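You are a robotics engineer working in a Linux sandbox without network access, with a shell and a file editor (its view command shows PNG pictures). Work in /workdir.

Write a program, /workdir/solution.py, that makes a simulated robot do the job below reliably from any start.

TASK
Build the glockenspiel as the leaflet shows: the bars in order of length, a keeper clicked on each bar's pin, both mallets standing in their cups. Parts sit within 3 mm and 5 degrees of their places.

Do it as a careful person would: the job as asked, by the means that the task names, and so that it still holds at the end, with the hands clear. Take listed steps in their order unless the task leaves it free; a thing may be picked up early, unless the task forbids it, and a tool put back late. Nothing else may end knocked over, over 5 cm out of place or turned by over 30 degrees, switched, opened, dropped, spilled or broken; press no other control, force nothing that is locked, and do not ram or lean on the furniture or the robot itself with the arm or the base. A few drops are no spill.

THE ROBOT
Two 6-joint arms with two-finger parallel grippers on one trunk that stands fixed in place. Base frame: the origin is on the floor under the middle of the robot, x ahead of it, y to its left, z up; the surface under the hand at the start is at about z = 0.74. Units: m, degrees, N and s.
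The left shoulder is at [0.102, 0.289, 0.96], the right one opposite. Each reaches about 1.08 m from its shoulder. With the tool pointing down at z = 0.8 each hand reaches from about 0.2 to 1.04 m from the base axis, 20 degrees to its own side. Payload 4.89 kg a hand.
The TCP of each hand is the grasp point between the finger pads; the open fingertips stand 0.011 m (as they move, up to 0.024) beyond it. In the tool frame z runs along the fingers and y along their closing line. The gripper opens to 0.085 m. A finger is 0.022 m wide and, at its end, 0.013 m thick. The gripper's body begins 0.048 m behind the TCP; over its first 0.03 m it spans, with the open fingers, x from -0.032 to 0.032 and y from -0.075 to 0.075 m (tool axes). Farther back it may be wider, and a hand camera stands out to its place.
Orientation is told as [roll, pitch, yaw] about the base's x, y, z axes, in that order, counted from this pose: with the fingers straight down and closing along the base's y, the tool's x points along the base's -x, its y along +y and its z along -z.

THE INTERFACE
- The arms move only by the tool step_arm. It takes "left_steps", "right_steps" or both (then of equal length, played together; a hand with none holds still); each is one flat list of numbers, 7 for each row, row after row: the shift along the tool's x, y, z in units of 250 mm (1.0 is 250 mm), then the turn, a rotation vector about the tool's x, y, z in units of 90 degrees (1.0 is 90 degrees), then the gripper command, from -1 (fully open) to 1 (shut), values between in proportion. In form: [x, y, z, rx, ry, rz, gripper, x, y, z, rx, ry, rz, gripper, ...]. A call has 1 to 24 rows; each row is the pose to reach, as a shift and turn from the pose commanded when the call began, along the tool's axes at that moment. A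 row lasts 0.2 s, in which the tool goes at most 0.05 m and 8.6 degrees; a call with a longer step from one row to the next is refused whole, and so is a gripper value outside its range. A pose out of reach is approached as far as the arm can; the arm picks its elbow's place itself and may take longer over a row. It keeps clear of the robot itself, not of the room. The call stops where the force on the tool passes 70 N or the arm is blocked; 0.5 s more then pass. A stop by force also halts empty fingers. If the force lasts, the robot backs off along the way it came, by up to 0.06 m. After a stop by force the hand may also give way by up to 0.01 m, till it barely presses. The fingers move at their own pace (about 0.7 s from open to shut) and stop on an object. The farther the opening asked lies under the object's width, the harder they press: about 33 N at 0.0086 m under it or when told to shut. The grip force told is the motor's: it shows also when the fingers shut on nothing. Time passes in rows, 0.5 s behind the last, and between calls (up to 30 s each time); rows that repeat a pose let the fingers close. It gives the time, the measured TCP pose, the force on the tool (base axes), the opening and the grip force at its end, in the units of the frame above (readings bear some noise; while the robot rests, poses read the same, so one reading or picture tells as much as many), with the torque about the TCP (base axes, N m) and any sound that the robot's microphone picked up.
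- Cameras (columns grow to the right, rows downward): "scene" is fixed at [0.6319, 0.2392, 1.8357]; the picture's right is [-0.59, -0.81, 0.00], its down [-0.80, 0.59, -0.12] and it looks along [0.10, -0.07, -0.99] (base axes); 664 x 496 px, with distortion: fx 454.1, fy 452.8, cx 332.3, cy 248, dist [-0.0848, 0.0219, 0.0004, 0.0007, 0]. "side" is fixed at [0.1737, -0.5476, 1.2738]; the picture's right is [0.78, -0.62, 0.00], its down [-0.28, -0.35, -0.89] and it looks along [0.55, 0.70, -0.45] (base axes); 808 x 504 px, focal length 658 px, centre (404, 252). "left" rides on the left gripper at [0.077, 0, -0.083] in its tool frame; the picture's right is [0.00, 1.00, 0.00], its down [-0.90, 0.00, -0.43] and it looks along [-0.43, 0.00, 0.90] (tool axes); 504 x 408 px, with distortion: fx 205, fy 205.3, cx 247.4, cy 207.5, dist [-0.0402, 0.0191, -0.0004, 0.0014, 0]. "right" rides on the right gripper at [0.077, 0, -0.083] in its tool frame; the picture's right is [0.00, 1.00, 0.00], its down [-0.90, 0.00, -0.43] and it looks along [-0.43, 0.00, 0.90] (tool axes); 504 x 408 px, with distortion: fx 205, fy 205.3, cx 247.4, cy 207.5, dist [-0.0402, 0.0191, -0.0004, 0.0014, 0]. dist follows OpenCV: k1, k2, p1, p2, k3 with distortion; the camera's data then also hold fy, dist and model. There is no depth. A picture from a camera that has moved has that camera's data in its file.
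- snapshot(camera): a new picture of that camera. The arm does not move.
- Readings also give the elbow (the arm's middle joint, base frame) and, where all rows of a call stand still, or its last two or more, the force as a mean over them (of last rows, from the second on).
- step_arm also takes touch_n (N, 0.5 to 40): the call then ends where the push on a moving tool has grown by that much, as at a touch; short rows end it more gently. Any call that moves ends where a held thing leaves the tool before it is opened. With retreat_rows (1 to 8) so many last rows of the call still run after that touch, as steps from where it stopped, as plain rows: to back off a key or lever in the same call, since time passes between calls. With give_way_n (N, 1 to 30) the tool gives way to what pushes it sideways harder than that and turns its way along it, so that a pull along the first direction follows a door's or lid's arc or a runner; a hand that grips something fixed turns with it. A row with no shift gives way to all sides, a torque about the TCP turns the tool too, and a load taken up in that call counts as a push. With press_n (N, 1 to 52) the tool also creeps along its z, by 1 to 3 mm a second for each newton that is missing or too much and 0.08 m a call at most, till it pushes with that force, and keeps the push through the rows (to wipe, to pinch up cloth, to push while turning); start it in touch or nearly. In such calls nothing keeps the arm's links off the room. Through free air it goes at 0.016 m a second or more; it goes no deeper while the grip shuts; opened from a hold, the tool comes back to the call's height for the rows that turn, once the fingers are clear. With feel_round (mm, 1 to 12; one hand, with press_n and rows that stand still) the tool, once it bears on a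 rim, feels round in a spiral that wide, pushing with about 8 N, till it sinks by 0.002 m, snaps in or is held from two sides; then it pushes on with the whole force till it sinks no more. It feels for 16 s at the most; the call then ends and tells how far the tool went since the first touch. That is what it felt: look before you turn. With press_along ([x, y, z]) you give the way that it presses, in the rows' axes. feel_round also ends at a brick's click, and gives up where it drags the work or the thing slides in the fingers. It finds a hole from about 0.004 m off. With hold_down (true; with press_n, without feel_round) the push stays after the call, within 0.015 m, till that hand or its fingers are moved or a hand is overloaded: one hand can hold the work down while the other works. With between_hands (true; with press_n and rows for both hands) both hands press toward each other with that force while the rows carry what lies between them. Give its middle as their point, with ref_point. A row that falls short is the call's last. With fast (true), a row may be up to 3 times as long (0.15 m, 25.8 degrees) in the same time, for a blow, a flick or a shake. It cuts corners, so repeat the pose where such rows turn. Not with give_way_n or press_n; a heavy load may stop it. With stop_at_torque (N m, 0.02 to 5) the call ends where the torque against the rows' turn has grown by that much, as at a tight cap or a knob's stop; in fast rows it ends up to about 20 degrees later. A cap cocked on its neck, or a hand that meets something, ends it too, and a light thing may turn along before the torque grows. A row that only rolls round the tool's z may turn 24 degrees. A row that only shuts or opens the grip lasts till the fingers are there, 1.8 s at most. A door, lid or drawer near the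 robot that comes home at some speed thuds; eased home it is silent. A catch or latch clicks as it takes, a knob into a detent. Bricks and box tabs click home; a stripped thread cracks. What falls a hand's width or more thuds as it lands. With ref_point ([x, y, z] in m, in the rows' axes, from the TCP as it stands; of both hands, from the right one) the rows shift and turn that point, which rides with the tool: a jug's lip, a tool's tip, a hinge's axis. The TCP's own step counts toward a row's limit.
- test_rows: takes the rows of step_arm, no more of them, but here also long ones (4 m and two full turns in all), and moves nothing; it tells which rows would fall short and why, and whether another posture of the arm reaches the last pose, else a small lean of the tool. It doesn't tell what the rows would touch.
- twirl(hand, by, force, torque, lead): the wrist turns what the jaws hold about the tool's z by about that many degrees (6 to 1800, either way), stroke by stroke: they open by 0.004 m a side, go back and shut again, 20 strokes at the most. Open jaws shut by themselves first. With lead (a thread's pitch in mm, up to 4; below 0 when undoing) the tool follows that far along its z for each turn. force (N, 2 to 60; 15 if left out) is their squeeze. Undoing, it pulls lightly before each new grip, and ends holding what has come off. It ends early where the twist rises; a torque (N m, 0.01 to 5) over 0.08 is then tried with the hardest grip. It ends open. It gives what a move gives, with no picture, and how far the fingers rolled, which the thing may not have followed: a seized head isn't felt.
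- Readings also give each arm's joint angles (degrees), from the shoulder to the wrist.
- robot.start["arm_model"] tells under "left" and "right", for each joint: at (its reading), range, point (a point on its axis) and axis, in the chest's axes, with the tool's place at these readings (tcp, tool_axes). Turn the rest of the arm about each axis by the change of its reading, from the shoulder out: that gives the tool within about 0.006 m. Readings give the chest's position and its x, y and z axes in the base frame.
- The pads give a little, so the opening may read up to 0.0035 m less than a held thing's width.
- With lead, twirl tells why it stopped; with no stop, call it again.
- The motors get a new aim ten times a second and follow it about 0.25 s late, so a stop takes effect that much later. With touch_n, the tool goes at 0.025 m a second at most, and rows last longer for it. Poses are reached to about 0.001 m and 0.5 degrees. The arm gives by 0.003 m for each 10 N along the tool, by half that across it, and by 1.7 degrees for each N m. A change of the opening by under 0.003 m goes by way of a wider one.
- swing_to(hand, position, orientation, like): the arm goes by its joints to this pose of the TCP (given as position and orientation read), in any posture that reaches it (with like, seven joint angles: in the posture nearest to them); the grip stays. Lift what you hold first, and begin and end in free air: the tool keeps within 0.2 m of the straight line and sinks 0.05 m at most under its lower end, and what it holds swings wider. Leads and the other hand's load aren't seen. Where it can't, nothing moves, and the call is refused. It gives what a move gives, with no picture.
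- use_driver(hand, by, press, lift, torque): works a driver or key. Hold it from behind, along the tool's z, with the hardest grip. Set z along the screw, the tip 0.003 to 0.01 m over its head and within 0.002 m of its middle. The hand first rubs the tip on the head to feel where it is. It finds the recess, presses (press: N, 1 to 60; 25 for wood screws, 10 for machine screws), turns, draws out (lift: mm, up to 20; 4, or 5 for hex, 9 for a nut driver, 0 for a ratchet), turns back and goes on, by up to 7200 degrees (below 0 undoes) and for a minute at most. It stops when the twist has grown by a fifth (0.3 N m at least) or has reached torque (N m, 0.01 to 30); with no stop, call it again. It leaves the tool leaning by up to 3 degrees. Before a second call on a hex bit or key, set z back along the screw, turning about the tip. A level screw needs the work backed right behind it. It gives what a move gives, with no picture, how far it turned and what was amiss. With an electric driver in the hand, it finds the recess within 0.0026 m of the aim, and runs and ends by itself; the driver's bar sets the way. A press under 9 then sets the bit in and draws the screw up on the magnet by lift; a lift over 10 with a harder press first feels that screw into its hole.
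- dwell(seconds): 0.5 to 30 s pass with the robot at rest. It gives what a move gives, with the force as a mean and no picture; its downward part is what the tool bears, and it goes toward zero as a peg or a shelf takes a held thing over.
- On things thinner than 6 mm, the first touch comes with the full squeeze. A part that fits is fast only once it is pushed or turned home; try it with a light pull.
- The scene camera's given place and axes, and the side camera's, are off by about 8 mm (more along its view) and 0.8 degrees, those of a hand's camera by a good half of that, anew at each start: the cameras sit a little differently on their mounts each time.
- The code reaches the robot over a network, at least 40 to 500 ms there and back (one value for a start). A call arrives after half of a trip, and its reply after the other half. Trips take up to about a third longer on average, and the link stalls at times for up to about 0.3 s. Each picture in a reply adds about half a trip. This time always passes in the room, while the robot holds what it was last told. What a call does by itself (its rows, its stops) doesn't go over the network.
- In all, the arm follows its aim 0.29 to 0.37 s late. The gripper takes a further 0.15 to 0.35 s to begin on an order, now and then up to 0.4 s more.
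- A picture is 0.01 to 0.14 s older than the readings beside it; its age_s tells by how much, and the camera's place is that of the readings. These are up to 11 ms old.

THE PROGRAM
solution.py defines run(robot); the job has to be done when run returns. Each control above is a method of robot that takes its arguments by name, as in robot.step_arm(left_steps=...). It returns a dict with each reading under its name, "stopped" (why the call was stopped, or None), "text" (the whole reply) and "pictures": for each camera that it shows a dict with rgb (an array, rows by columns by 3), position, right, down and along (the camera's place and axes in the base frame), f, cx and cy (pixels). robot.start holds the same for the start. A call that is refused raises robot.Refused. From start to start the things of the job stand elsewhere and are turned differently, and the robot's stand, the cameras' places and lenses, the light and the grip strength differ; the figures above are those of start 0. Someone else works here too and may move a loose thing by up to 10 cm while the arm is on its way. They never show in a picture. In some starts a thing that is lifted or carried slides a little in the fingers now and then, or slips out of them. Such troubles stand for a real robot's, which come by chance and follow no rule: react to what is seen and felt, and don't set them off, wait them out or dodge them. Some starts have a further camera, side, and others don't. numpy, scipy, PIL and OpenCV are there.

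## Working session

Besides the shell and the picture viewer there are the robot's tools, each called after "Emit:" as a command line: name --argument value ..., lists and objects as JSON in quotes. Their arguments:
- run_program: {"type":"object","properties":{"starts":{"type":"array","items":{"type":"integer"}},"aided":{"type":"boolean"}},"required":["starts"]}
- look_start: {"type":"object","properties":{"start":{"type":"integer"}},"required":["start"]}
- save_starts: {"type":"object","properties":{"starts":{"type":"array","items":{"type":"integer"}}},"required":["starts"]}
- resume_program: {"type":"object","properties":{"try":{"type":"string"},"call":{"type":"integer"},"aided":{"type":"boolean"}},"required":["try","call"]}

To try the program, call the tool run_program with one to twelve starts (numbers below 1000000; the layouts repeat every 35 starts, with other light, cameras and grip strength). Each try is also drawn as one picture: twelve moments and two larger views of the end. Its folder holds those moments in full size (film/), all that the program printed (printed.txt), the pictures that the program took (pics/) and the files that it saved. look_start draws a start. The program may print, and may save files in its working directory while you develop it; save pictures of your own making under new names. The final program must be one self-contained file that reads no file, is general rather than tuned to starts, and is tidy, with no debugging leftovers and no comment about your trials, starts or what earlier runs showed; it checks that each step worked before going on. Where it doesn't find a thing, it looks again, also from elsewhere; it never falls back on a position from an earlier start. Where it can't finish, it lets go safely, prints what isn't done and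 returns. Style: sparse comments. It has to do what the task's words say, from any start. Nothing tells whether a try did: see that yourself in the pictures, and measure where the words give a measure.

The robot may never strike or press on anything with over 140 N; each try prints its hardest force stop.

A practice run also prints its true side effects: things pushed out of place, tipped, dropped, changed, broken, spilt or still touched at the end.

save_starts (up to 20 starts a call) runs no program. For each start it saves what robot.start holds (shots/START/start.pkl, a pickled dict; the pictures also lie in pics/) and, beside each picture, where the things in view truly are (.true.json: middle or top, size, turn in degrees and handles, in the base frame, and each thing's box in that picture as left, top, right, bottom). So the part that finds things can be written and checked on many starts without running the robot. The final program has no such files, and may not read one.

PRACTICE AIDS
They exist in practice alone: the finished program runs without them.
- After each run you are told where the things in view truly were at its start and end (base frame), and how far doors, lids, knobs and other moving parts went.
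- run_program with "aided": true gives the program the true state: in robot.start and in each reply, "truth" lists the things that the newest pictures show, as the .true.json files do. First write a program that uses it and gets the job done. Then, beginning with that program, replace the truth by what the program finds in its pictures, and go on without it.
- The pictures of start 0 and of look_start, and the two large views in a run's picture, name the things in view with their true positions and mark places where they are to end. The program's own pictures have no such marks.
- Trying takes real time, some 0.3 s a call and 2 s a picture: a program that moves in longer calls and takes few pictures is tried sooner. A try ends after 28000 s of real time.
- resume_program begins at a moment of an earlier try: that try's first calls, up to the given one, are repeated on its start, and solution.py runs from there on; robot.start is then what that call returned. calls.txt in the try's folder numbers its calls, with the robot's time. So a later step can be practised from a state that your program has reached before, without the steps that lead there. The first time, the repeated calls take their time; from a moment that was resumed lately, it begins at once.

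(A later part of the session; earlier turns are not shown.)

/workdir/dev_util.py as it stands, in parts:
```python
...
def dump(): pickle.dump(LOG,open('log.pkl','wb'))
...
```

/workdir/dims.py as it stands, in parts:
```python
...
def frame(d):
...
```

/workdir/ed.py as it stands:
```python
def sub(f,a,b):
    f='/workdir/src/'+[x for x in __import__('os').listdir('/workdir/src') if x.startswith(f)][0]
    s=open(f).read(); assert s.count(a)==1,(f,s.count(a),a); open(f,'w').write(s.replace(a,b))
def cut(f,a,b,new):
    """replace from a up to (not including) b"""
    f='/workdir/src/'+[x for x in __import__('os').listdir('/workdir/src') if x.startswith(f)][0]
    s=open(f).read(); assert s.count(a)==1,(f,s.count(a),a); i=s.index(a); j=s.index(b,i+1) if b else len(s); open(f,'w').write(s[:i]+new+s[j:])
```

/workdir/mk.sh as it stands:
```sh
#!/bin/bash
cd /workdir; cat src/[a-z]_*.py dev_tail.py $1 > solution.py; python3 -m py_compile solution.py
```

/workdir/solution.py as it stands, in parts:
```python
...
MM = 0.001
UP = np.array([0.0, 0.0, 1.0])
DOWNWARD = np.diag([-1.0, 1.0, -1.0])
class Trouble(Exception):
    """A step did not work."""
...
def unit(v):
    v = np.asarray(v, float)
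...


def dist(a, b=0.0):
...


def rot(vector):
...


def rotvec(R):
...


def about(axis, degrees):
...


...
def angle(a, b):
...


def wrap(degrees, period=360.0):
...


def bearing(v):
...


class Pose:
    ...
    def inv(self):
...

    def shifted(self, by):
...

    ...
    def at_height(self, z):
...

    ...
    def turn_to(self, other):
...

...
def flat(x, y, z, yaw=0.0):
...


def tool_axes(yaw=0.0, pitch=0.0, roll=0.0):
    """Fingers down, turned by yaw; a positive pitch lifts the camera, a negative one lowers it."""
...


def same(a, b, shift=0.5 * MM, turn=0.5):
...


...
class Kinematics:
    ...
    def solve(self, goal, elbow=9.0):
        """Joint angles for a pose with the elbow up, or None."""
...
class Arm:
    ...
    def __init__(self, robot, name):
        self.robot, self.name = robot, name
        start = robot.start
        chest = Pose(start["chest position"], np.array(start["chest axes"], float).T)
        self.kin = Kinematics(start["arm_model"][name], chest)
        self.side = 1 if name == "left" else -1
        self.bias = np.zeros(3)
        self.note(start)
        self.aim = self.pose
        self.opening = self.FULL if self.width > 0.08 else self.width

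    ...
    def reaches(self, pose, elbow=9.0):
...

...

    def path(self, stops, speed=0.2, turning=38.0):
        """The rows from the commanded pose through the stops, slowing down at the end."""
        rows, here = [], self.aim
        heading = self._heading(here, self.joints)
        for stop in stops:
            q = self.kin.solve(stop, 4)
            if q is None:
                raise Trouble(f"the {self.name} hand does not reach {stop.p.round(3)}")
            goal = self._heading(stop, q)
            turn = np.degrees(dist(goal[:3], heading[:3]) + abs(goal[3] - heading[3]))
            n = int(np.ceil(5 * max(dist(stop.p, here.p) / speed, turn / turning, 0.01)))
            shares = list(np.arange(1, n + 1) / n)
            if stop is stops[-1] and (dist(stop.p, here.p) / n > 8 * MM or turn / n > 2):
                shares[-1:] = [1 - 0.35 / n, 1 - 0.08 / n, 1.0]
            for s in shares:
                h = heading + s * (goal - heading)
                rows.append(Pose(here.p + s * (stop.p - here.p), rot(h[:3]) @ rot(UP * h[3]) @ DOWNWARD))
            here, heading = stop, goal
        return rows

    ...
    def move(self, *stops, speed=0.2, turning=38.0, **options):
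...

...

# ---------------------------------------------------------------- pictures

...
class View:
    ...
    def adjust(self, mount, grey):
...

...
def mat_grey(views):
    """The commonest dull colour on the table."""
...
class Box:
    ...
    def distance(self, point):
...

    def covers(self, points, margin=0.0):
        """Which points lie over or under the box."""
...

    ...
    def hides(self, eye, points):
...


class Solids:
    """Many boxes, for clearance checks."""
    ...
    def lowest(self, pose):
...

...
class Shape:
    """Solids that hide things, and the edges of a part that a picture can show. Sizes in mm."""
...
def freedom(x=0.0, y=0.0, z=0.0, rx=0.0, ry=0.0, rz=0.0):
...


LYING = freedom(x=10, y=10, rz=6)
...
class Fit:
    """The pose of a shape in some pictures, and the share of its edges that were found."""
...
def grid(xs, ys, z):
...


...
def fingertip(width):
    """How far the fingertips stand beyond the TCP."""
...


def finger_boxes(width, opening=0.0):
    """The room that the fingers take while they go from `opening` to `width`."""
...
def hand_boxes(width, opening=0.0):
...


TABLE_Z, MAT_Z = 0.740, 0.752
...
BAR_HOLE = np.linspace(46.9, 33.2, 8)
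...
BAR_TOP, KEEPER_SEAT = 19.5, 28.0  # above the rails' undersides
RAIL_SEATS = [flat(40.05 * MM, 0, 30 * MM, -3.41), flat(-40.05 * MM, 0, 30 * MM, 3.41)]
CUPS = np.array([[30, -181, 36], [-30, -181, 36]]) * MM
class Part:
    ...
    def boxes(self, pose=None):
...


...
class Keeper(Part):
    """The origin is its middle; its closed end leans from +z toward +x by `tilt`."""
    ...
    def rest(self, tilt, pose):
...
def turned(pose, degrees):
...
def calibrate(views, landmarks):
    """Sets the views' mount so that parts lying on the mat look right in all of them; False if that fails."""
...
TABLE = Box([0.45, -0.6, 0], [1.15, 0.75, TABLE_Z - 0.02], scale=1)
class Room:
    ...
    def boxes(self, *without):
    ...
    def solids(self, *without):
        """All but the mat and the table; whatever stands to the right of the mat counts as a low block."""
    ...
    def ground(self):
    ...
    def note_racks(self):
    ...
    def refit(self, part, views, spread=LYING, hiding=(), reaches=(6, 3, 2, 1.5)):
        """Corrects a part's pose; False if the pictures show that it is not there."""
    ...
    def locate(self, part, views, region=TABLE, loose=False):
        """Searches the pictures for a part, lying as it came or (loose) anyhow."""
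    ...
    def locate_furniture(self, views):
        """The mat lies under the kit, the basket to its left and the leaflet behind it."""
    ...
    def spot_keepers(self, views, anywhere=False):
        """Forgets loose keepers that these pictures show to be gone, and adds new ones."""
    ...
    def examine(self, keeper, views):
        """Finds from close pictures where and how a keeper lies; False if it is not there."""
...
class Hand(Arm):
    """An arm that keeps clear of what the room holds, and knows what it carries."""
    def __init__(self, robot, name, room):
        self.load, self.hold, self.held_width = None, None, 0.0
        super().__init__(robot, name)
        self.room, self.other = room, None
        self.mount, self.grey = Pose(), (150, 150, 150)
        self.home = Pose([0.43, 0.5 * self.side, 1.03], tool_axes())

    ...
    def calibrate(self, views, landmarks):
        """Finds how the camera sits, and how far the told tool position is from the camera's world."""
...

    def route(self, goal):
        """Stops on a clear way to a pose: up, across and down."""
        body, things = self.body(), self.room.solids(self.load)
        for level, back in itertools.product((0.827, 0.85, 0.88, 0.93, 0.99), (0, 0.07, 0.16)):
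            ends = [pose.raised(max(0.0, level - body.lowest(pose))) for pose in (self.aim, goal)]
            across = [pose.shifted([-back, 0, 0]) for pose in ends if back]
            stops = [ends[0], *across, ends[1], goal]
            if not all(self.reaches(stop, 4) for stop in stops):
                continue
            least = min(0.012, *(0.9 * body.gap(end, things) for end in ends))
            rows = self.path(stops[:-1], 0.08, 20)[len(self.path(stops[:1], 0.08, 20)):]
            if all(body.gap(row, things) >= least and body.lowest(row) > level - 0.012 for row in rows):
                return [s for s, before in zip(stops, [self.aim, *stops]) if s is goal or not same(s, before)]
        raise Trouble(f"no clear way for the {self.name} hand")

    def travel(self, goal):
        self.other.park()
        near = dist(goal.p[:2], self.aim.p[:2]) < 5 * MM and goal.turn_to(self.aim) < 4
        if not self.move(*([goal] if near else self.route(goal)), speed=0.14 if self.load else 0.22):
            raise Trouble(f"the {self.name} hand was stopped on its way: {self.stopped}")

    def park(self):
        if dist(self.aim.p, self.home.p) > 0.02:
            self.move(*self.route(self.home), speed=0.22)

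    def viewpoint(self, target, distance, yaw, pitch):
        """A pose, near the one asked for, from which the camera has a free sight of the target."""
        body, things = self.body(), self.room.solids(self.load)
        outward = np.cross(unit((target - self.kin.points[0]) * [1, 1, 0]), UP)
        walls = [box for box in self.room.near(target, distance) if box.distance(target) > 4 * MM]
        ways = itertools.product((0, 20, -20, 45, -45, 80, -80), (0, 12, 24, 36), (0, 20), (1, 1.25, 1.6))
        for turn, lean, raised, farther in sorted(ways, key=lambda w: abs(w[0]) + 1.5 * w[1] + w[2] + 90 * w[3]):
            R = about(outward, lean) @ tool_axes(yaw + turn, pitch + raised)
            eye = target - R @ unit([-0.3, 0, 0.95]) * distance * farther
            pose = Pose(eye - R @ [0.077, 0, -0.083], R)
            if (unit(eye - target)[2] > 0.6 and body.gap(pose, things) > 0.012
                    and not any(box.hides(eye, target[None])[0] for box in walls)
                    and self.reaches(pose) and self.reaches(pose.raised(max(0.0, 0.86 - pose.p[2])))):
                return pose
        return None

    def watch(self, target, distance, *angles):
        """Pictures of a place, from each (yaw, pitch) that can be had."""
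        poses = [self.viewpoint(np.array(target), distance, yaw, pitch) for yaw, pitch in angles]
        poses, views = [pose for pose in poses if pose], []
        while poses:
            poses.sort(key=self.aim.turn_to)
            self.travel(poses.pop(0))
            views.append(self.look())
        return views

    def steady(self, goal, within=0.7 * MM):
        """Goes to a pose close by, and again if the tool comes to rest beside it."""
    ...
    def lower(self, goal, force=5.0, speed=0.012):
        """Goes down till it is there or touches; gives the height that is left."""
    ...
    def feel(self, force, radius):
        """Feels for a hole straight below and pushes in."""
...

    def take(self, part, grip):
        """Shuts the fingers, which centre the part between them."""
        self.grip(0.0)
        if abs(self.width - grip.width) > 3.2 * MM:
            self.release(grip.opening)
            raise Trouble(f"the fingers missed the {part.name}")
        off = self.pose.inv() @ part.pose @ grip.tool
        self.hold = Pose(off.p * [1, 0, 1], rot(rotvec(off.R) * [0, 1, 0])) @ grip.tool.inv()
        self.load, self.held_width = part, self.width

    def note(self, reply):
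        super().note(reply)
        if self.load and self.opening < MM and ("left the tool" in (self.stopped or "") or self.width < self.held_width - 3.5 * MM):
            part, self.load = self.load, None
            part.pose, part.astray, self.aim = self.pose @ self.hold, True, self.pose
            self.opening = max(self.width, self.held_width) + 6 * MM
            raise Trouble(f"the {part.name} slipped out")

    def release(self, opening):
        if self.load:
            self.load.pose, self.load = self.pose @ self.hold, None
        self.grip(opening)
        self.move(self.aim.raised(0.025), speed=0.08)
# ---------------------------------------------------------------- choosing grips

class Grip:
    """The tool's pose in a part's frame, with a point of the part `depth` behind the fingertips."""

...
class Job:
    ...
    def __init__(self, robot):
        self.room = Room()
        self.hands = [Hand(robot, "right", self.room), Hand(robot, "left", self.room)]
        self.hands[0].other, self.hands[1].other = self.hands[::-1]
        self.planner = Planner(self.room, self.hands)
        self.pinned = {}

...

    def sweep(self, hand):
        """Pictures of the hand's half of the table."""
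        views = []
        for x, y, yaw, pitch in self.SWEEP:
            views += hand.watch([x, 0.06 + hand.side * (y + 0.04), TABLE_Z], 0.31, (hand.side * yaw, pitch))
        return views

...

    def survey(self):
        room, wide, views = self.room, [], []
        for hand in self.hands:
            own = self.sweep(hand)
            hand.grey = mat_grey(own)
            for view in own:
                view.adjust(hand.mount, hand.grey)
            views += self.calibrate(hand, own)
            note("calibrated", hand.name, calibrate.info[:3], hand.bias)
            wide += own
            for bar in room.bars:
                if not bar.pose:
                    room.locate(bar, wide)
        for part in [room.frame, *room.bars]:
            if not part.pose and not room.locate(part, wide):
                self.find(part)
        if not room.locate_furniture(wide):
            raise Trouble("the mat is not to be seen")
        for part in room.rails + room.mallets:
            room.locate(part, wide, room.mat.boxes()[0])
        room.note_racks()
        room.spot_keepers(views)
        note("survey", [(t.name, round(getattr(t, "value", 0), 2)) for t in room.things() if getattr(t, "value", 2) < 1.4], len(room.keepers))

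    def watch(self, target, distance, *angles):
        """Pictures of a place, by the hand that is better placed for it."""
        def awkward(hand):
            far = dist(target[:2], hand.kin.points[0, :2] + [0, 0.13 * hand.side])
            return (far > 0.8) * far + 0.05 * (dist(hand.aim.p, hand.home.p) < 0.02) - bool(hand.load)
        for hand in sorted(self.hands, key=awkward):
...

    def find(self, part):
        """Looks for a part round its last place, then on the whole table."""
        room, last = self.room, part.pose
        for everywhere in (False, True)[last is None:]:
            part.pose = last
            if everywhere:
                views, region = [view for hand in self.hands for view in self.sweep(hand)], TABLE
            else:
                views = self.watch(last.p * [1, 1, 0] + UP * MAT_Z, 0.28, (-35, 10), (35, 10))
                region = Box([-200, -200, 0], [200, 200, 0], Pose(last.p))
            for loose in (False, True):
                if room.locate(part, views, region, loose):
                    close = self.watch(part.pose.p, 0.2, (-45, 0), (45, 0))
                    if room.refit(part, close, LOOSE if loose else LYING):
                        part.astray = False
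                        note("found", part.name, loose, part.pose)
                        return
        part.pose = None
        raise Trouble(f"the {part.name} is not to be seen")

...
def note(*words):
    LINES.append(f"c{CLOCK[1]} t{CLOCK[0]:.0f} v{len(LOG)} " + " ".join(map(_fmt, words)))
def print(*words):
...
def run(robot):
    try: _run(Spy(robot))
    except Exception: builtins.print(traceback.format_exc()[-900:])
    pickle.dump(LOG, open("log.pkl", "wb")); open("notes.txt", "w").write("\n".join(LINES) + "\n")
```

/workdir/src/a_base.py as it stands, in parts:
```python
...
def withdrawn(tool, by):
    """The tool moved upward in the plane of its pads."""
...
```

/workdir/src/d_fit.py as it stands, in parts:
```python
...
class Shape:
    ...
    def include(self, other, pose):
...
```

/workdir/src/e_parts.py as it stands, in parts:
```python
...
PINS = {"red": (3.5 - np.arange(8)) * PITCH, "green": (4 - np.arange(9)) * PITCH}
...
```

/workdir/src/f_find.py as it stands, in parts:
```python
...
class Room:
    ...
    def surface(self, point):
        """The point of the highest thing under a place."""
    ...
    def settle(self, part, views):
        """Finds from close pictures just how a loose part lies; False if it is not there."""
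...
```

```bash
cd /workdir && cat > t.py <<'E'
from ed import *
sub('b_','''    def path(self, stops, speed=0.2, turning=38.0):''','''    def path(self, stops, speed=0.2, turning=38.0, ease=True):''')
sub('b_','if stop is stops[-1] and (dist','if ease and stop is stops[-1] and (dist')
cut('g_','    def route(self','    def park(self','''    def route(self, goal):
        """Stops on a clear way to a pose. A load stays low, so that a fall does little harm."""
        body, things, step = self.body(), self.room.solids(), 8 * MM
        floor, margin = (MAT_Z + 0.016, 0.011) if self.load else (MAT_Z + 0.066, 0.02)
        for end in (self.aim, goal):
            margin = np.clip(0.9 * max(body.gap(end.raised(h), things) for h in (0, 0.03, 0.06)), 3 * MM, margin)
        best = (np.inf, None)
        for back in (0, 0.07, 0.16):
            vias = [end.shifted(-back * AHEAD) for end in (self.aim, goal) if back]
            if best[0] < max(self.aim.p[2], goal.p[2], 0.85) + 0.05 or not all(self.reaches(via, 4) for via in vias):
                continue
            rows = [self.aim, *self.path([*vias, goal], 0.075, 20, ease=False)]
            own = np.array([row.p[2] for row in rows])
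            z = np.ceil((own + floor - [body.lowest(row) for row in rows]) / step) * step
            for i, row in enumerate(rows):
                while body.gap(row.at_height(z[i]), things) < margin:
                    z[i] += step
            i = np.arange(len(z))
            z = (z - 3 * step * np.maximum(np.abs(i[:, None] - i) - 1, 0)).max(1)
            z = np.maximum(z, own * (not self.load or i % i[-1] == 0))
            z = np.minimum(np.maximum.accumulate(z), np.maximum.accumulate(z[::-1])[::-1])
            rows = [row.at_height(height) for row, height in zip(rows, z)]
            bends = np.abs(np.diff([row.p for row in rows], 2, axis=0)).max(1, initial=0) > 0.7 * MM
            stops = [*itertools.compress(rows, [z[0] > own[0], *bends, z[-1] > own[-1]]), goal]
            cost = z.max() + 0.3 * back
            if (cost < best[0] and all(body.gap(row, things) > 0.8 * margin for row in rows[1:-1])
                    and all(self.reaches(stop, 4) for stop in stops)):
                best = (cost, stops)
        if not best[1]:
            raise Trouble(f"there is no clear way for the {self.name} hand")
        return best[1]

    def travel(self, goal):
        self.other.park()
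        near = dist(goal.p[:2], self.aim.p[:2]) < 5 * MM and goal.turn_to(self.aim) < 4
        if not self.move(*([goal] if near else self.route(goal)), speed=0.13 if self.load else 0.22):
            raise Trouble(f"the {self.name} hand was stopped on its way")

''')
cut('g_','    def viewpoint(self','    def watch(self','''    def viewpoint(self, target, distance, yaw, pitch):
        """A pose, near the one asked for, from which the camera has a free sight of the target if it can."""
        body, things, spare = self.body(), self.room.solids(), None
        outward = np.cross(unit((target - self.kin.points[0]) * [1, 1, 0]), UP)
        walls = [box for box in self.room.near(target, distance) if box.distance(target) > 4 * MM]
        ways = itertools.product((0, 20, -20, 45, -45, 80, -80), (0, 12, 24, 36), (0, 20, -20), (1, 1.25, 1.6))
        for turn, lean, raised, farther in sorted(ways, key=lambda w: abs(w[0]) + 1.5 * w[1] + abs(w[2]) + 90 * w[3]):
            R = about(outward, lean) @ tool_axes(yaw + turn, pitch + raised)
            eye = target - R @ unit([-0.3, 0, 0.95]) * distance * farther
            pose, hidden = Pose(eye - R @ [0.077, 0, -0.083], R), any(box.hides(eye, target[None])[0] for box in walls)
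            if (unit(eye - target)[2] > 0.6 and not (hidden and spare) and body.gap(pose, things) > 0.012
                    and body.lowest(pose) > MAT_Z + 0.016
                    and self.reaches(pose) and self.reaches(pose.at_height(max(0.86, pose.p[2])))):
                if not hidden:
                    return pose
                spare = pose
        return spare

''')
cut('g_','    def take(self',None,'''    def take(self, part, grip):
        """Shuts the fingers, which centre the part between them."""
        self.grip(0.0)
        if abs(self.width - grip.width) > grip.tolerance:
            part.astray = True
            self.release(grip.opening)
            raise Trouble(f"the fingers missed the {part.name}")
        off = self.pose.inv() @ part.pose @ grip.tool
        self.hold = Pose(off.p * [1, 0, 1], rot(rotvec(off.R) * [0, 1, 0])) @ grip.tool.inv()
        self.load, self.held_width, part.pose = part, self.width, None

    def note(self, reply):
        super().note(reply)
        if self.load and ("left the tool" in (self.stopped or "") or self.width < self.held_width - 5 * MM):
            part, self.load = self.load, None
            part.pose, part.astray, self.aim = self.pose @ self.hold, True, self.pose
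            self.opening = self.held_width + 6 * MM
            raise Trouble(f"the {part.name} slipped out")

    def release(self, opening):
        if self.load:
            self.load.pose, self.load = self.pose @ self.hold, None
        self.grip(opening)
        self.move(withdrawn(self.aim, 0.025), speed=0.08)


''')
sub('g_','self.load, self.hold, self.held_width = None, None, 0.0','self.load, self.hold, self.held_width, self.plan = None, None, 0.0, None')
E
python3 t.py
cat > src/h_plan.py <<'E'
# ---------------------------------------------------------------- choosing grips

class Grip:
    """The tool's pose in a part's frame, with a point of the part `depth` behind the fingertips."""

    def __init__(self, cost, point, R, width, opening, depth, slide=0.0, tolerance=3.2, rolls=((0, 0),)):
        self.cost, self.width, self.opening, self.tolerance = cost, width * MM, opening * MM, tolerance * MM
        self.tool = Pose(np.array(point) * MM - R @ [slide * MM, 0, fingertip(self.width) - depth * MM], R)
        self.rolls = rolls  # cost and roll of each way to lay the part down again

    def corners(self):
        return self.tool([[x * 11 * MM, 0, fingertip(self.width)] for x in (1, -1)])


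def depth_for(R, reach, slide=0.0):
    """The depth at which the lowest corner of the fingertips is `reach` under the point."""
    return (reach - 11 * abs(R[2, 0]) - slide * R[2, 0]) / -R[2, 2]


def rail_grips():
    for yaw, pitch, along, opening in itertools.product((0, 180), (10, 0, -15, 25), (45, 20, 0, -25, 70), (26, 21)):
        R = tool_axes(yaw, pitch)
        cost = abs(pitch - 10) / 3 + abs(along - 45) / 4 + (26 - opening)
        yield Grip(cost, [along * np.sign(R[0, 0]), 0, 8], R, 16, opening, depth_for(R, 5.8))


def bar_grips():
    ways = itertools.product((0, 180), (0, -12, -22, 12), (0, -15, 15, -30, 30), (36, 31), (7.3, 4.8))
    for yaw, pitch, along, opening, reach in ways:
        R = tool_axes(yaw, pitch)
        cost = yaw / 40 + abs(pitch) / 3 + abs(along) / 4 + (36 - opening) + (7.3 - reach)
        yield Grip(cost, [along, 0, 0], R, 26, opening, depth_for(R, reach))


def mallet_grips():
    for pitch, along, opening, reach in itertools.product((45, 52, 38, 60), (45, 50), (26, 19), (12.5, 4.8)):
        R = tool_axes(0, pitch)
        cost = abs(pitch - 47) / 3 + (along - 45) + (26 - opening) + (12.5 - reach)
        yield Grip(cost, [along + (12.5 - reach) / 2, 0, 0], R, 12, opening, depth_for(R, reach), rolls=[(0, 0)])


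def loose_grips(part):
    """Grips for a stick that lies anyhow, good enough to lay it on the mat."""
    bar, rail = part.name.endswith("bar"), part.name.endswith("rail")
    for face in (0, 90, 180, -90):
        lean = wrap(part.roll() - face)
        width, height = part.section[::-1] if face % 180 else part.section
        if abs(lean) > 58:
            continue
        for skew in {0, round(np.clip(lean, -12, 12) / 4) * 4, round(np.clip(lean, -24, 24) / 4) * 4}:
            c, s, held = np.cos(np.radians(skew)), abs(np.sin(np.radians(skew))), min(height, 12)
            side = about(AHEAD, face + skew)
            point = part.middle / MM + about(AHEAD, face) @ UP * (height - held) / 2
            tip = np.sign(face) * 25 if bar and face % 180 else 0
            rolls = [(35 * (face == 180) + 35 * (rail and face != 0), tip - face - skew)]
            for yaw, pitch, along, spare in itertools.product((0, 180), (0, 15, -15, 30), (0, 16.5, -16.5, 33, -33), (10, 5)):
                R = tool_axes(yaw, pitch)
                tilt = angle(part.pose.R @ side @ R[:, 2], -UP)
                cost = tilt / 3 + abs(skew) / 3 + abs(along) / 5 + (10 - spare) + 4 * (face % 180 > 0)
                yield Grip(cost, point + along * AHEAD, side @ R, width, width * c + held * s + spare,
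                           depth_for(R, (held * c + width * s) / 2 - 1.3), tolerance=3.2 + skew ** 2 / 150, rolls=rolls)


def pin_grips(rail):
    """Grips by a pin, to set a rail up that lies on its side."""
    side = np.sign(rail.roll())
    for x, pitch in itertools.product(PINS[rail.colour][3:-3], (12, 0)):
        R = about(AHEAD, 90 * side) @ tool_axes(-90 * side, -pitch)
        rolls = [(abs(end - 55) / 4, side * (pitch + end - 90)) for end in (55, 61, 48)]
        yield Grip(abs(x) / 4 + (12 - pitch) / 4, [x, 0, 25.3 - pitch / 9], R, 4, 12, depth_for(tool_axes(0, pitch), 5.5), rolls=rolls)


def flip_grips(bar):
    """Slanting grips for a bar that lies on its face."""
    for yaw, pitch, spare in itertools.product((0, 180), (45, 38, 52, -32), (10, 5)):
        R = tool_axes(yaw, pitch)
        along = np.sign(R[0, 2]) * (45 - bar.length / MM / 2)
        yield Grip(abs(abs(pitch) - 45) / 4 + (10 - spare), [along, 0, -6], about(AHEAD, 180) @ R, 26, 26 + spare,
                   depth_for(R, 4.8), rolls=None)


def flip_way(bar, grip):
    """The bar's far end stands on the mat, just past upright, and the bar pivots down between the pads."""
    pinch = max(grip.corners(), key=lambda corner: corner[2]) * [1, 0, 0] + bar.middle
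    lever = bar.length / 2 - np.sign(grip.tool.R[0, 2]) * pinch[0]
    pitch, way = np.degrees(np.arcsin(-grip.tool.R[2, 0])), []
    for k in np.linspace(1, 0, 7):
        R = about(LEFT, 15 + k * (90 - abs(pitch))) @ tool_axes(180 * (pitch > 0))
        point = about(LEFT, -75 * k) @ AHEAD * lever - AHEAD * (bar.length / 2 + 0.02 * k)
        pose = Pose(point - R @ grip.tool.inv()(pinch), R)
        way.append(pose.raised(max(0.0, 3 * MM - Solids(hand_boxes(grip.width)).lowest(pose))))
    return way


def stick_ways(part, grip):
    """Ways to lay a stick on the mat, as costs and tool poses."""
    if grip.rolls is None:
        yield 0, flip_way(part, grip)
    for cost, roll in grip.rolls or ():
        pose = Pose(R=about(AHEAD, roll)) @ Pose(-part.middle)
        tool = pose.raised(-Solids(part.bulk).lowest(pose)) @ grip.tool
        fall = max(0.0, 1.25 * MM - Solids(hand_boxes(grip.width + 0.012)[1::4]).lowest(tool))
        if fall < 8 * MM:
            yield cost + fall / MM, [tool.raised(fall)]


def keeper_grips(keeper):
    upright = keeper.tilt % 180 == 0
    ways = itertools.product(range(0, 360, 15), (0, 10, -10, 20, -20, 30, -30, 45), (0, 4, -4, 7, -7), (24, 19))
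    for yaw, pitch, slide, opening in ways:
        R = tool_axes(yaw, pitch)
        depth = depth_for(R, keeper.height / MM - 2.2, slide)
        askew = 0 if upright else abs(wrap(yaw, 90))
        if depth > (-0.5 if upright else 0.8) and askew <= 30 and (opening > 19 or not askew):
            cost = abs(pitch) / 6 + abs(slide) / 1.5 + 2 * max(0, 2.5 - depth) + askew / 2 + (24 - opening)
            yield Grip(cost + abs(wrap(keeper.pose.yaw + yaw)) / 90, [0, 0, 0], R, 13, opening, depth, slide)


def keeper_ways(keeper, grip):
    """Ways to set a keeper down, the cheaper the fewer moves it takes from there."""
    for pitch in (0, 20, -20, 35, -38, 45, 54, 61):
        turn = tool_axes(0, pitch) @ grip.tool.R.T
        tilt, under = angle(turn @ keeper.axis, UP), -(keeper.points @ turn[2]).min()
        fall = max(0.5 * MM, 1.6 * MM - (grip.corners() @ turn[2]).min() - under)
        moves = max(0, tilt - 12) / 50 if tilt < 30 else 1.3 if 60 < tilt < 122 else 2.4
        if fall < 6 * MM:
            yield 25 * moves + 1.5 * fall / MM + abs(pitch) / 20, [Pose(UP * (under + fall), turn) @ grip.tool]


class Plan:
    def __init__(self, hand, grip, site, way, spread):
        self.hand, self.grip, self.site, self.way, self.opening = hand, grip, site, way, grip.width + spread


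class Planner:
    """Finds the cheapest hand, grip and goal that keep the hand clear and within reach."""

    def __init__(self, room, hands):
        self.room, self.hands = room, hands

    def penalty(self, hand, body, pose, things):
        if body.gap(pose, self.room.ground()) < 0.9 * MM:
            return np.inf
        gap = np.inf
        for height in (0, 0.012, 0.03, 0.06):
            gap = min(gap, body.gap(withdrawn(pose, min(height, 0.03)).raised(max(0.0, height - 0.03)), things))
            if gap < 0.2 * MM:
                return np.inf
        q = hand.kin.solve(pose, 14)
        if q is None or not hand.reaches(pose.at_height(max(0.86, pose.p[2] + 0.04))):
            return np.inf
        return 1.5 * max(0.0, 4 - gap / MM) ** 2 + max(0.0, 30 - q[2]) / 4

    def plan(self, part, grips, sites, ways=None, spread=6 * MM, limit=200.0, ignore=None):
        """Sites come with their costs; `ways` gives the costs and tool poses there for a grip."""
        things = self.room.solids(part, ignore)
        holders = [hand for hand in self.hands if hand.load is part]
        busy = max(self.hands, key=lambda hand: dist(hand.aim.p, hand.home.p))
        sites, best, known = sorted(sites, key=lambda s: s[0]), (limit, None), {}

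        def penalty(hand, pose, width, opening):
            key = (hand.name, opening, *pose.p.round(4), *pose.R.round(2).ravel())
            if key not in known:
                known[key] = self.penalty(hand, Solids(hand_boxes(width, opening)), pose, things)
            return known[key]

        for grip in sorted(grips, key=lambda grip: grip.cost) if sites else ():
            for hand in holders or self.hands:
                cost = grip.cost + 4 * (hand is not busy)
                if not holders and cost + sites[0][0] < best[0]:
                    cost += penalty(hand, part.pose @ grip.tool, grip.width, grip.opening)
                if cost + sites[0][0] >= best[0]:
                    continue
                for (effort, way), (extra, site) in itertools.product(ways(part, grip) if ways else [(0, [grip.tool])], sites):
                    total = cost + effort + extra
                    for pose in way:
                        if total < best[0]:
                            total += penalty(hand, site @ pose, grip.width, grip.width + spread) / len(way)
                    if total < best[0]:
                        best = (total, Plan(hand, grip, site, [site @ pose for pose in way], spread))
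        self.cost = best[0]
        return best[1]

    def free_sites(self, part, near, count=14):
        """Clear places on the mat, close to a point and to where both hands reach."""
        room, half = self.room, getattr(part, "length", 0.0) / 2
        spots = grid(np.arange(-135, 136, 27), np.arange(-330, 331, 30), 0) * MM
        yaws = np.array([0, 45, -45, 90, -90, 135, -135, 180])
        ways = np.c_[np.cos(np.radians(yaws)), np.sin(np.radians(yaws)), 0 * yaws]
        lines = spots[:, None, None] + ways[:, None] * np.linspace(-half, half, 11 if half else 1)[:, None]
        points = room.mat.pose(lines)
        clear = np.min([box.distance(points) for box in room.boxes(part, room.mat)], axis=(0, 3))
        clear = np.minimum(clear, ([0.19, 0.39] - np.abs(lines[..., :2])).min((2, 3)))
        spots = room.mat.pose(spots)
        far = 25 * np.linalg.norm(spots[:, :2] - [0.8, 0.12], axis=1) + 8 * np.linalg.norm(spots[:, :2] - near[:2], axis=1)
        cost, chosen = far[:, None] + 150 * np.maximum(0.055 - clear, 0) + np.abs(yaws) / 60, []
        for i, k in zip(*np.unravel_index(np.argsort(cost, axis=None), cost.shape)):
            if clear[i, k] > 0.024 and sum(k == m for _, m in chosen) < 4 and all(
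                    k != m or dist(spots[i], spots[j]) > 0.05 for j, m in chosen):
                chosen.append((i, k))
        return [(cost[i, k], flat(*spots[i], yaws[k] + room.mat.pose.yaw)) for i, k in chosen]

    def shove(self, part):
        """A hand and the two ends of a push, with shut fingers, that moves a stick along its length."""
        things, body, load = self.room.solids(part), Solids(hand_boxes(0.0)), Solids(part.boxes())
        middle, best = part.pose(part.middle), (np.inf, None)
        for hand, sign, yaw, length in itertools.product(self.hands, (1, -1), (90, -90), (0.11, 0.075, 0.04)):
            way = sign * unit(part.pose.R[:, 0] * [1, 1, 0])
            end = middle - sign * part.pose.R[:, 0] * part.length / 2
            start = Pose(end - 0.018 * way + UP * (fingertip(0.0) - 1.3 * MM), tool_axes(bearing(way) + yaw))
            stop = start.shifted(way * (length + 5 * MM))
            gaps = [load.gap(Pose(way * length * k), things) for k in (0, 0.25, 0.5, 0.75, 1)]
            if min(gaps) > min(gaps[0], 0) - MM and self.room.mat.boxes()[0].covers(middle + way * length, -0.02):
                cost = sum(self.penalty(hand, body, pose, things) for pose in (start, stop)) - 400 * length
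                best = min(best, (cost, (hand, start, stop)), key=lambda b: b[0])
        return best[1]


E
sed -i 's/def free_sites(self, part, near, count=14)/def free_sites(self, part, near)/; s/depth_for(R, reach), rolls=\[(0, 0)\])/depth_for(R, reach))/' src/h_plan.py
cat > t.py <<'E'
from ed import *
cut('i_','    def survey(self):','    def watch(self','''    def survey(self):
        room, wide, views, region = self.room, [], [], TABLE
        for hand in self.hands:
            own = self.sweep(hand)
            hand.grey = mat_grey(own)
            for view in own:
                view.adjust(hand.mount, hand.grey)
            views += self.calibrate(hand, own)
            note("calibrated", hand.name, calibrate.info[:3], hand.bias / MM)
            wide += own
            for bar in room.bars:
                if not bar.pose and room.locate(bar, wide, region):
                    middle = np.median([other.pose.p for other in room.bars if other.pose], axis=0)
                    region = Box([-290, -290, 0], [290, 290, 0], Pose(middle))
        if not room.locate(room.frame, wide):
            self.find(room.frame)
        if not room.locate_furniture(wide):
            raise Trouble("the mat is not to be seen")
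        for part in room.bars + room.rails + room.mallets:
            if not part.pose or not room.mat.boxes()[0].covers(part.pose.p):
                room.locate(part, wide, room.mat.boxes()[0])
        room.note_racks()
        room.spot_keepers(views)
        for part in room.bars + room.rails + room.mallets:
            if not part.pose:
                self.find(part)
        note("survey", [(t.name, round(getattr(t, "value", 0), 2)) for t in room.things() if getattr(t, "value", 2) < 1.4], len(room.keepers))

''')
cut('i_','    def find(self',None,'''    def look_round(self, point, distance):
        return self.watch(self.room.surface(point), distance, (-75, -8), (0, 32), (75, -8))

    def find(self, part):
        """Looks for a part round its last place, then on the whole table."""
        room, loose = self.room, isinstance(part, Stick)
        last = part.pose and part.pose(part.middle if loose else [0, 0, 0])
        for search in range(last is None, 3):
            part.pose = None
            if search:
                views, region = [view for hand in self.hands for view in self.sweep(hand, search - 1)], TABLE
            else:
                views, region = self.look_round(last, 0.21 if loose else 0.3), Box([-210] * 3, [210] * 3, Pose(last))
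            if not room.locate(part, views, region, loose):
                continue
            if loose and (search or dist(part.pose(part.middle)[:2], last[:2]) > 0.05):
                views = self.watch(part.pose(part.middle), 0.2, (-75, -8), (0, 32), (75, -8))
            if room.settle(part, views) if loose else room.refit(part, self.look_round(part.pose.p, 0.25)):
                part.astray = False
                note("found", part.name, search, part.pose, part.fit.share, getattr(part, "marks", ""))
                return
        part.pose = None
        raise Trouble(f"the {part.name} is not to be seen")

    def check_frame(self, views, hiding=()):
        """Keeps the frame and what sits on it up to date; False if it has moved."""
        room, whole = self.room, Shape()
        group = [part for part in [*room.bars, room.frame, *room.rails] if part.fitted or part is room.frame]
        places = {part: room.frame.pose.inv() @ part.pose for part in room.things() if part.fitted or part in group}
        for part in group:
            whole.include(part.shape, places[part])
        before = room.frame.pose
        fit = Fit(whole, before, views, freedom(1.5, 1.5, rz=0.4), hiding=room.hiding(room.frame, *group) + list(hiding))
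        pose = fit.pose
        note("frame", fit.share, fit.count, fit.change[:2] / MM)
        try:
            if fit.share < 0.45 and fit.count > 20:
                pose = before
                for part in set(places) - {group[0]}:
                    part.pose = None
                self.find(group[0])
                pose = group[0].pose @ places[group[0]].inv()
        finally:
            for part, place in places.items():
                part.pose = flat(*pose.p[:2], MAT_Z, pose.yaw) @ place
        for rail in room.rails:
            if rail.fitted:
                room.refit(rail, views, freedom(0.5, 0.7, rz=0.2), hiding, (2.5, 1.5))
        return same(before, room.frame.pose, 2 * MM, 1.0)

    # ------------------------------------------------------------ moving parts

    def fetch(self, part, plan):
        hand, grip, planned = plan.hand, plan.grip, part.pose
        hand.opening, hand.plan = grip.opening, plan
        hand.travel(withdrawn(planned @ grip.tool, 0.03))
        if not self.room.refit(part, [hand.look()], freedom(3, 3) if isinstance(part, Keeper) else LYING):
            part.astray = True
            raise Trouble(f"the {part.name} is not where it was")
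        note("pre", part.name, part.fit.share, planned.inv() @ part.pose)
        if not same(planned, part.pose, 3 * MM, 3):
            part.astray = True
            raise Trouble(f"the {part.name} has moved")
        pick = part.pose @ grip.tool
        hand.move(withdrawn(pick, 0.015), speed=0.06)
        if hand.lower(pick, 5, 0.02) > 2.5 * MM:
            hand.move(withdrawn(pick, 0.03), speed=0.06)
            part.astray = True
            raise Trouble(f"the fingers met something at the {part.name}")
        hand.take(part, grip)
        note("took", hand.width, grip.tool.inv() @ hand.hold.inv())
        hand.move(withdrawn(hand.aim, 0.014), speed=0.05)

    def hover(self, hand, seat, height):
        """Carries the load to a height over its seat, and sees how it lies in the fingers by then."""
        part = hand.load
        for _ in range(4):
            hand.travel((seat() @ hand.hold.inv()).raised(height))
            view, before = hand.look(), hand.hold
            if isinstance(part, Stick):
                held = hand.pose @ hand.hold
                fits = [Fit(part.shape, held, [view], spread, reaches, pivot=hand.pose) for spread, reaches in
                        ((freedom(1, 0.4, 0.3, 0.1, 0.2, 0.4), (3, 2, 1.5)), (freedom(5, 0.5, 4, 0.2, 4, 0.5), (9, 6, 3, 2, 1.5)))]
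                slid = fits[1].closeness > fits[0].closeness + 0.14 and not same(fits[0].pose, fits[1].pose, 2 * MM, 1.5)
                fit = fits[slid]
                note("held", slid, [(f.share, f.closeness, f.count, f.change[:3] / MM, np.degrees(f.change[3:])) for f in fits])
                if fit.share > 0.45:
                    hand.hold = hand.pose.inv() @ fit.pose
            if self.check_frame([view], part.boxes(hand.pose @ hand.hold)) and same(before, hand.hold, 2.5 * MM, 2):
                return seat() @ hand.hold.inv()
        raise Trouble(f"the {part.name} does not come to rest over its place")

    def insert(self, hand, place, above, depth, radius=4):
        """Threads the load on from `above` its place down to `depth` over it."""
        hand.steady(place.raised(above))
        note("steady", (hand.pose.p - place.p) / MM)
        left = hand.lower(place.raised(depth - 1 * MM), 4)
        note("lowered", left, hand.force)
        if left > 3.5 * MM:
            hand.feel(9, radius)
            left = hand.pose.p[2] - place.p[2] - depth + MM
            note("felt", left, (hand.pose.p - place.p) / MM, hand.stopped)
        if left > 3.5 * MM:
            hand.move(hand.aim.at_height(place.p[2] + above + 3 * MM), speed=0.04)
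            raise Trouble(f"the {hand.load.name} does not go on")

    def set_down(self, plan):
        hand, (first, *rest), part = plan.hand, plan.way, plan.hand.load
        hand.travel(first.raised(0.013))
        hand.lower(first, 3, 0.02)
        note("set down", (hand.pose.p - first.p) / MM, hand.force)
        if rest:
            hand.move(*rest, speed=0.025, touch_n=15)
            note("pivoted", (hand.pose.p - rest[-1].p) / MM, hand.force, hand.width)
        hand.release(plan.opening)
        part.astray = True
        if isinstance(part, Stick):
            part.pose = plan.site.raised(0.005) @ Pose(-part.middle)

    def put_away(self, hand):
        """Lays what the hand holds on the mat."""
        part = hand.load
        ways = keeper_ways if isinstance(part, Keeper) else stick_ways
        plan = self.planner.plan(part, [hand.plan.grip], self.planner.free_sites(part, hand.pose.p), ways, 0.01)
        if plan:
            self.set_down(plan)
        else:
            hand.lower(hand.aim.at_height(TABLE_Z + 0.02), 3, 0.025)
            hand.release(hand.held_width + 0.01)
            part.astray = True

    def lay_out(self, part, clear_way=True):
        """Gets a stick out of a narrow place, or nearer to lying face up."""
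        room, planner = self.room, self.planner
        grips, roll = list(loose_grips(part)), abs(part.roll())
        if part in room.bars and roll > 160:
            grips += flip_grips(part)
        if part in room.rails and 60 < roll < 125:
            grips += pin_grips(part)
        middle = part.pose(part.middle)
        sites = planner.free_sites(part, middle)
        plan = planner.plan(part, grips, sites, stick_ways, 0.012)
        if plan:
            note("lay out", part.name, plan.hand.name, planner.cost, part.pose @ plan.grip.tool, plan.way[0], len(plan.way))
            self.fetch(part, plan)
            return self.set_down(plan)
        for other in room.bars + room.rails + room.mallets if clear_way else ():
            if (other is not part and other.pose and not other.fitted and other.boxes()[0].distance(middle) < 0.07
                    and planner.plan(part, grips, sites, stick_ways, 0.012, ignore=other)):
                self.lay_out(other, False)
                return self.find(other)
        shove = planner.shove(part)
        part.astray = True
        if not shove:
            raise Trouble(f"no hand gets at the {part.name}")
        hand, start, stop = shove
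        note("shove", start, stop)
        hand.opening = 0.0
        hand.travel(start.raised(0.02))
        if hand.lower(start, 4, 0.02) < 3 * MM:
            hand.move(stop, speed=0.025, touch_n=6)
            part.pose = part.pose.shifted(hand.pose.p - start.p)
        hand.move(hand.aim.shifted(4 * MM * unit(start.p - stop.p)), hand.aim.raised(0.03), speed=0.06)

    def grasp(self, part, grips, seats, spread):
        """Gets a stick into a hand that can bring it to one of the seats; None if it sits there already."""
        grips = list(grips)
        for hand in self.hands:
            if hand.load is part:
                return hand
        for _ in range(6):
            if part.astray or not part.pose:
                self.find(part)
            if part in self.room.rails:
                part.pose = min((part.pose, turned(part.pose, 180)), key=seats[0][1].turn_to)
            plan = part.pose.tilt < 32 and self.planner.plan(part, grips, seats, spread=spread, limit=60)
            if plan:
                note("plan", part.name, plan.hand.name, self.planner.cost, plan.grip.tool)
                self.fetch(part, plan)
                return plan.hand
            self.lay_out(part)
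        raise Trouble(f"no hand gets the {part.name} to its place")

    def confirm(self, part, seat, views):
        """Checks that a part sits in its place."""
        part.pose = seat
        hiding = self.room.hiding(part, self.room.frame)
        fit = Fit(part.shape, seat, views, freedom(3, 3, 2, 1.5, 1.5, 3), hiding=hiding)
        note("confirm", part.name, fit.share, fit.count, fit.change[:3] / MM, np.degrees(fit.change[3:]))
        part.fitted = fit.share > 0.55 and same(seat, fit.pose.raised(-0.3 * fit.change[2]), 2.8 * MM, 3.5)
        if not part.fitted:
            part.astray = True
            raise Trouble(f"the {part.name} does not sit in its place")
        self.room.refit(part, views, freedom(2, 2, rz=1), reaches=(3, 2, 1.5))

    def landed(self, part, seat):
        """Looks for a part that went astray; True if it sits in its place."""
        if part.astray and not any(hand.load for hand in self.hands):
            self.find(part)
            if part in self.room.rails:
                part.pose = min((part.pose, turned(part.pose, 180)), key=seat.turn_to)
            part.fitted = same(part.pose, seat, 2.5 * MM, 3.5)
        if part.fitted:
            part.pose = flat(*part.pose.p[:2], seat.p[2], part.pose.yaw)
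        return part.fitted

    # ------------------------------------------------------------ the leaflet's steps

    def mount_rail(self, i):
        room = self.room
        rail, seat = room.rails[i], lambda: room.frame.pose @ RAIL_SEATS[i]
        if self.landed(rail, seat()):
            return
        hand = self.grasp(rail, rail_grips(), [(0, seat())], 6 * MM)
        self.insert(hand, self.hover(hand, seat, 0.018), 0.0115, 0)
        hand.release(0.022)
        views = hand.watch(seat().p, 0.2, (0, 5))
        self.check_frame(views, rail.boxes())
        self.confirm(rail, seat(), views)

    def pin(self, i, rail=0):
        """Where the pin of a bar stands on the red rail's underside, or the same place on the green rail."""
        return self.room.rails[rail].pose(AHEAD * PINS["red"][i] * MM)

    def bar_seat(self, i):
        return flat(*self.pin(i), bearing(self.pin(i) - self.pin(i, 1))) @ Pose(np.array([-BAR_HOLE[i], 0, BAR_TOP]) * MM)

    def lay_bar(self, i):
        bar, seat = self.room.bars[i], lambda: self.bar_seat(i)
        if self.landed(bar, seat()):
            return
        hand = self.grasp(bar, bar_grips(), [(0, seat().raised(0.012))], 6 * MM)
        place = self.hover(hand, seat, 0.022)
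        # The fingers are too thick for the gaps, so they stop above the other bars.
        drop = seat().p[2] + 2.4 * MM - Solids(finger_boxes(hand.width)).lowest(place)
        self.insert(hand, place, 0.017, min(drop, 0.0125))
        hand.release(0.033)
        self.confirm(bar, seat(), [hand.look()])

    def next_keeper(self):
        """A loose keeper, freshly looked at; one that was just handled comes first."""
        room = self.room
        for search in range(4):
            while loose := [k for k in room.keepers if not k.fitted and k.tries < 9]:
                keeper = min(loose, key=lambda k: dist(k.pose.p, [0.78, 0.15, MAT_Z]) + 2 * (k.tries // 5) - k.astray)
                keeper.tries += 1
                room.keepers.remove(keeper)
                keeper.pose = keeper.pose.at_height(room.surface(keeper.pose.p)[2] + 6 * MM) if keeper.astray else keeper.pose
                room.keepers.append(keeper)
                astray, spot = keeper.astray, keeper.pose.p
                views = self.watch(spot, 0.135, (-50, -10), (50, -10))
                found = room.examine(keeper, views)
                note("keeper", found, keeper.pose, [(round(o[0], 2), o[1], round(o[2].pose.yaw)) for o in keeper.options[:4]], keeper.options[0][2].share)
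                if not found:
                    room.keepers.remove(keeper)
                known = list(room.keepers)
                room.spot_keepers(views, anywhere=astray and not found)
                if found:
                    return keeper
                if astray and not set(room.keepers) - set(known):
                    room.spot_keepers(self.look_round(spot, 0.27), anywhere=True)
                for other in set(room.keepers) - set(known):
                    other.astray = astray
            room.spot_keepers([view for hand in self.hands for view in self.sweep(hand, search)], anywhere=search > 0)
        raise Trouble("no loose keeper is to be seen")

    def grasp_keeper(self, seats):
        """Gets a keeper into a hand, closed end up; one that lies otherwise is set up on the mat first."""
        def square(keeper, grip):
            return [(0, [flat(0, 0, 0, -bearing(np.cross(grip.tool.R[:, 1], UP))) @ grip.tool])]
        for hand in self.hands:
            if hand.load:
                return hand
        for _ in range(6):
            keeper = self.next_keeper()
            grips = list(keeper_grips(keeper))
            plan = keeper.tilt == 0 and self.planner.plan(keeper, grips, seats, square, limit=45)
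            if plan:
                note("plan keeper", plan.hand.name, self.planner.cost, keeper.pose @ plan.grip.tool, plan.way[0])
                self.fetch(keeper, plan)
                return plan.hand
            plan = self.planner.plan(keeper, grips, self.planner.free_sites(keeper, keeper.pose.p), keeper_ways, 0.01)
            if not plan:
                keeper.tries += 4
                raise Trouble("no hand gets at a keeper")
            note("stage", plan.hand.name, self.planner.cost, keeper.pose @ plan.grip.tool, plan.way[0])
            self.fetch(keeper, plan)
            self.set_down(plan)
        raise Trouble("a keeper does not stand up")

    def click_keeper(self, i):
        seat = lambda yaw: flat(*self.pin(i) + UP * KEEPER_SEAT * MM, yaw)
        hand = self.grasp_keeper([(abs(abs(yaw) - 85) / 30, seat(yaw)) for yaw in (90, -90, 60, -60, 30, -30, 0, 120, -120)])
        keeper, plan = hand.load, hand.plan
        yaw = (plan.way[0] @ plan.grip.tool.inv()).yaw
        place = self.hover(hand, lambda: seat(yaw), 0.013)
        hand.steady(place.raised(0.0085))
        note("steady", (hand.pose.p - place.p) / MM)
        hand.lower(place.raised(-0.003), 7, 0.008)
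        note("lowered", (hand.pose.p - place.p) / MM, hand.force)
        if "snap" not in hand.text:
            hand.feel(14, 5)
            note("felt", (hand.pose.p - place.p) / MM, hand.stopped)
        if "snap" not in hand.text and hand.move(hand.aim.at_height(place.p[2] + 0.013), speed=0.006, touch_n=3):
            self.put_away(hand)
            raise Trouble("a keeper did not click")
        hand.release(0.019)
        keeper.rest(0, seat(0))
        keeper.fitted, self.pinned[i] = True, keeper

    def stand_mallet(self, i):
        room = self.room
        mallet = room.mallets[i]
        seat = lambda yaw: room.frame.pose @ Pose(CUPS[i] - UP * 0.028, about(UP, yaw) @ about(LEFT, -90))
        hand = self.grasp(mallet, mallet_grips(), [(abs(yaw) / 10, seat(yaw)) for yaw in (0, 25, -25, 50, -50, 80)], 10 * MM)
        yaw = wrap(bearing(-hand.plan.site.R[:, 2]) - room.frame.pose.yaw)
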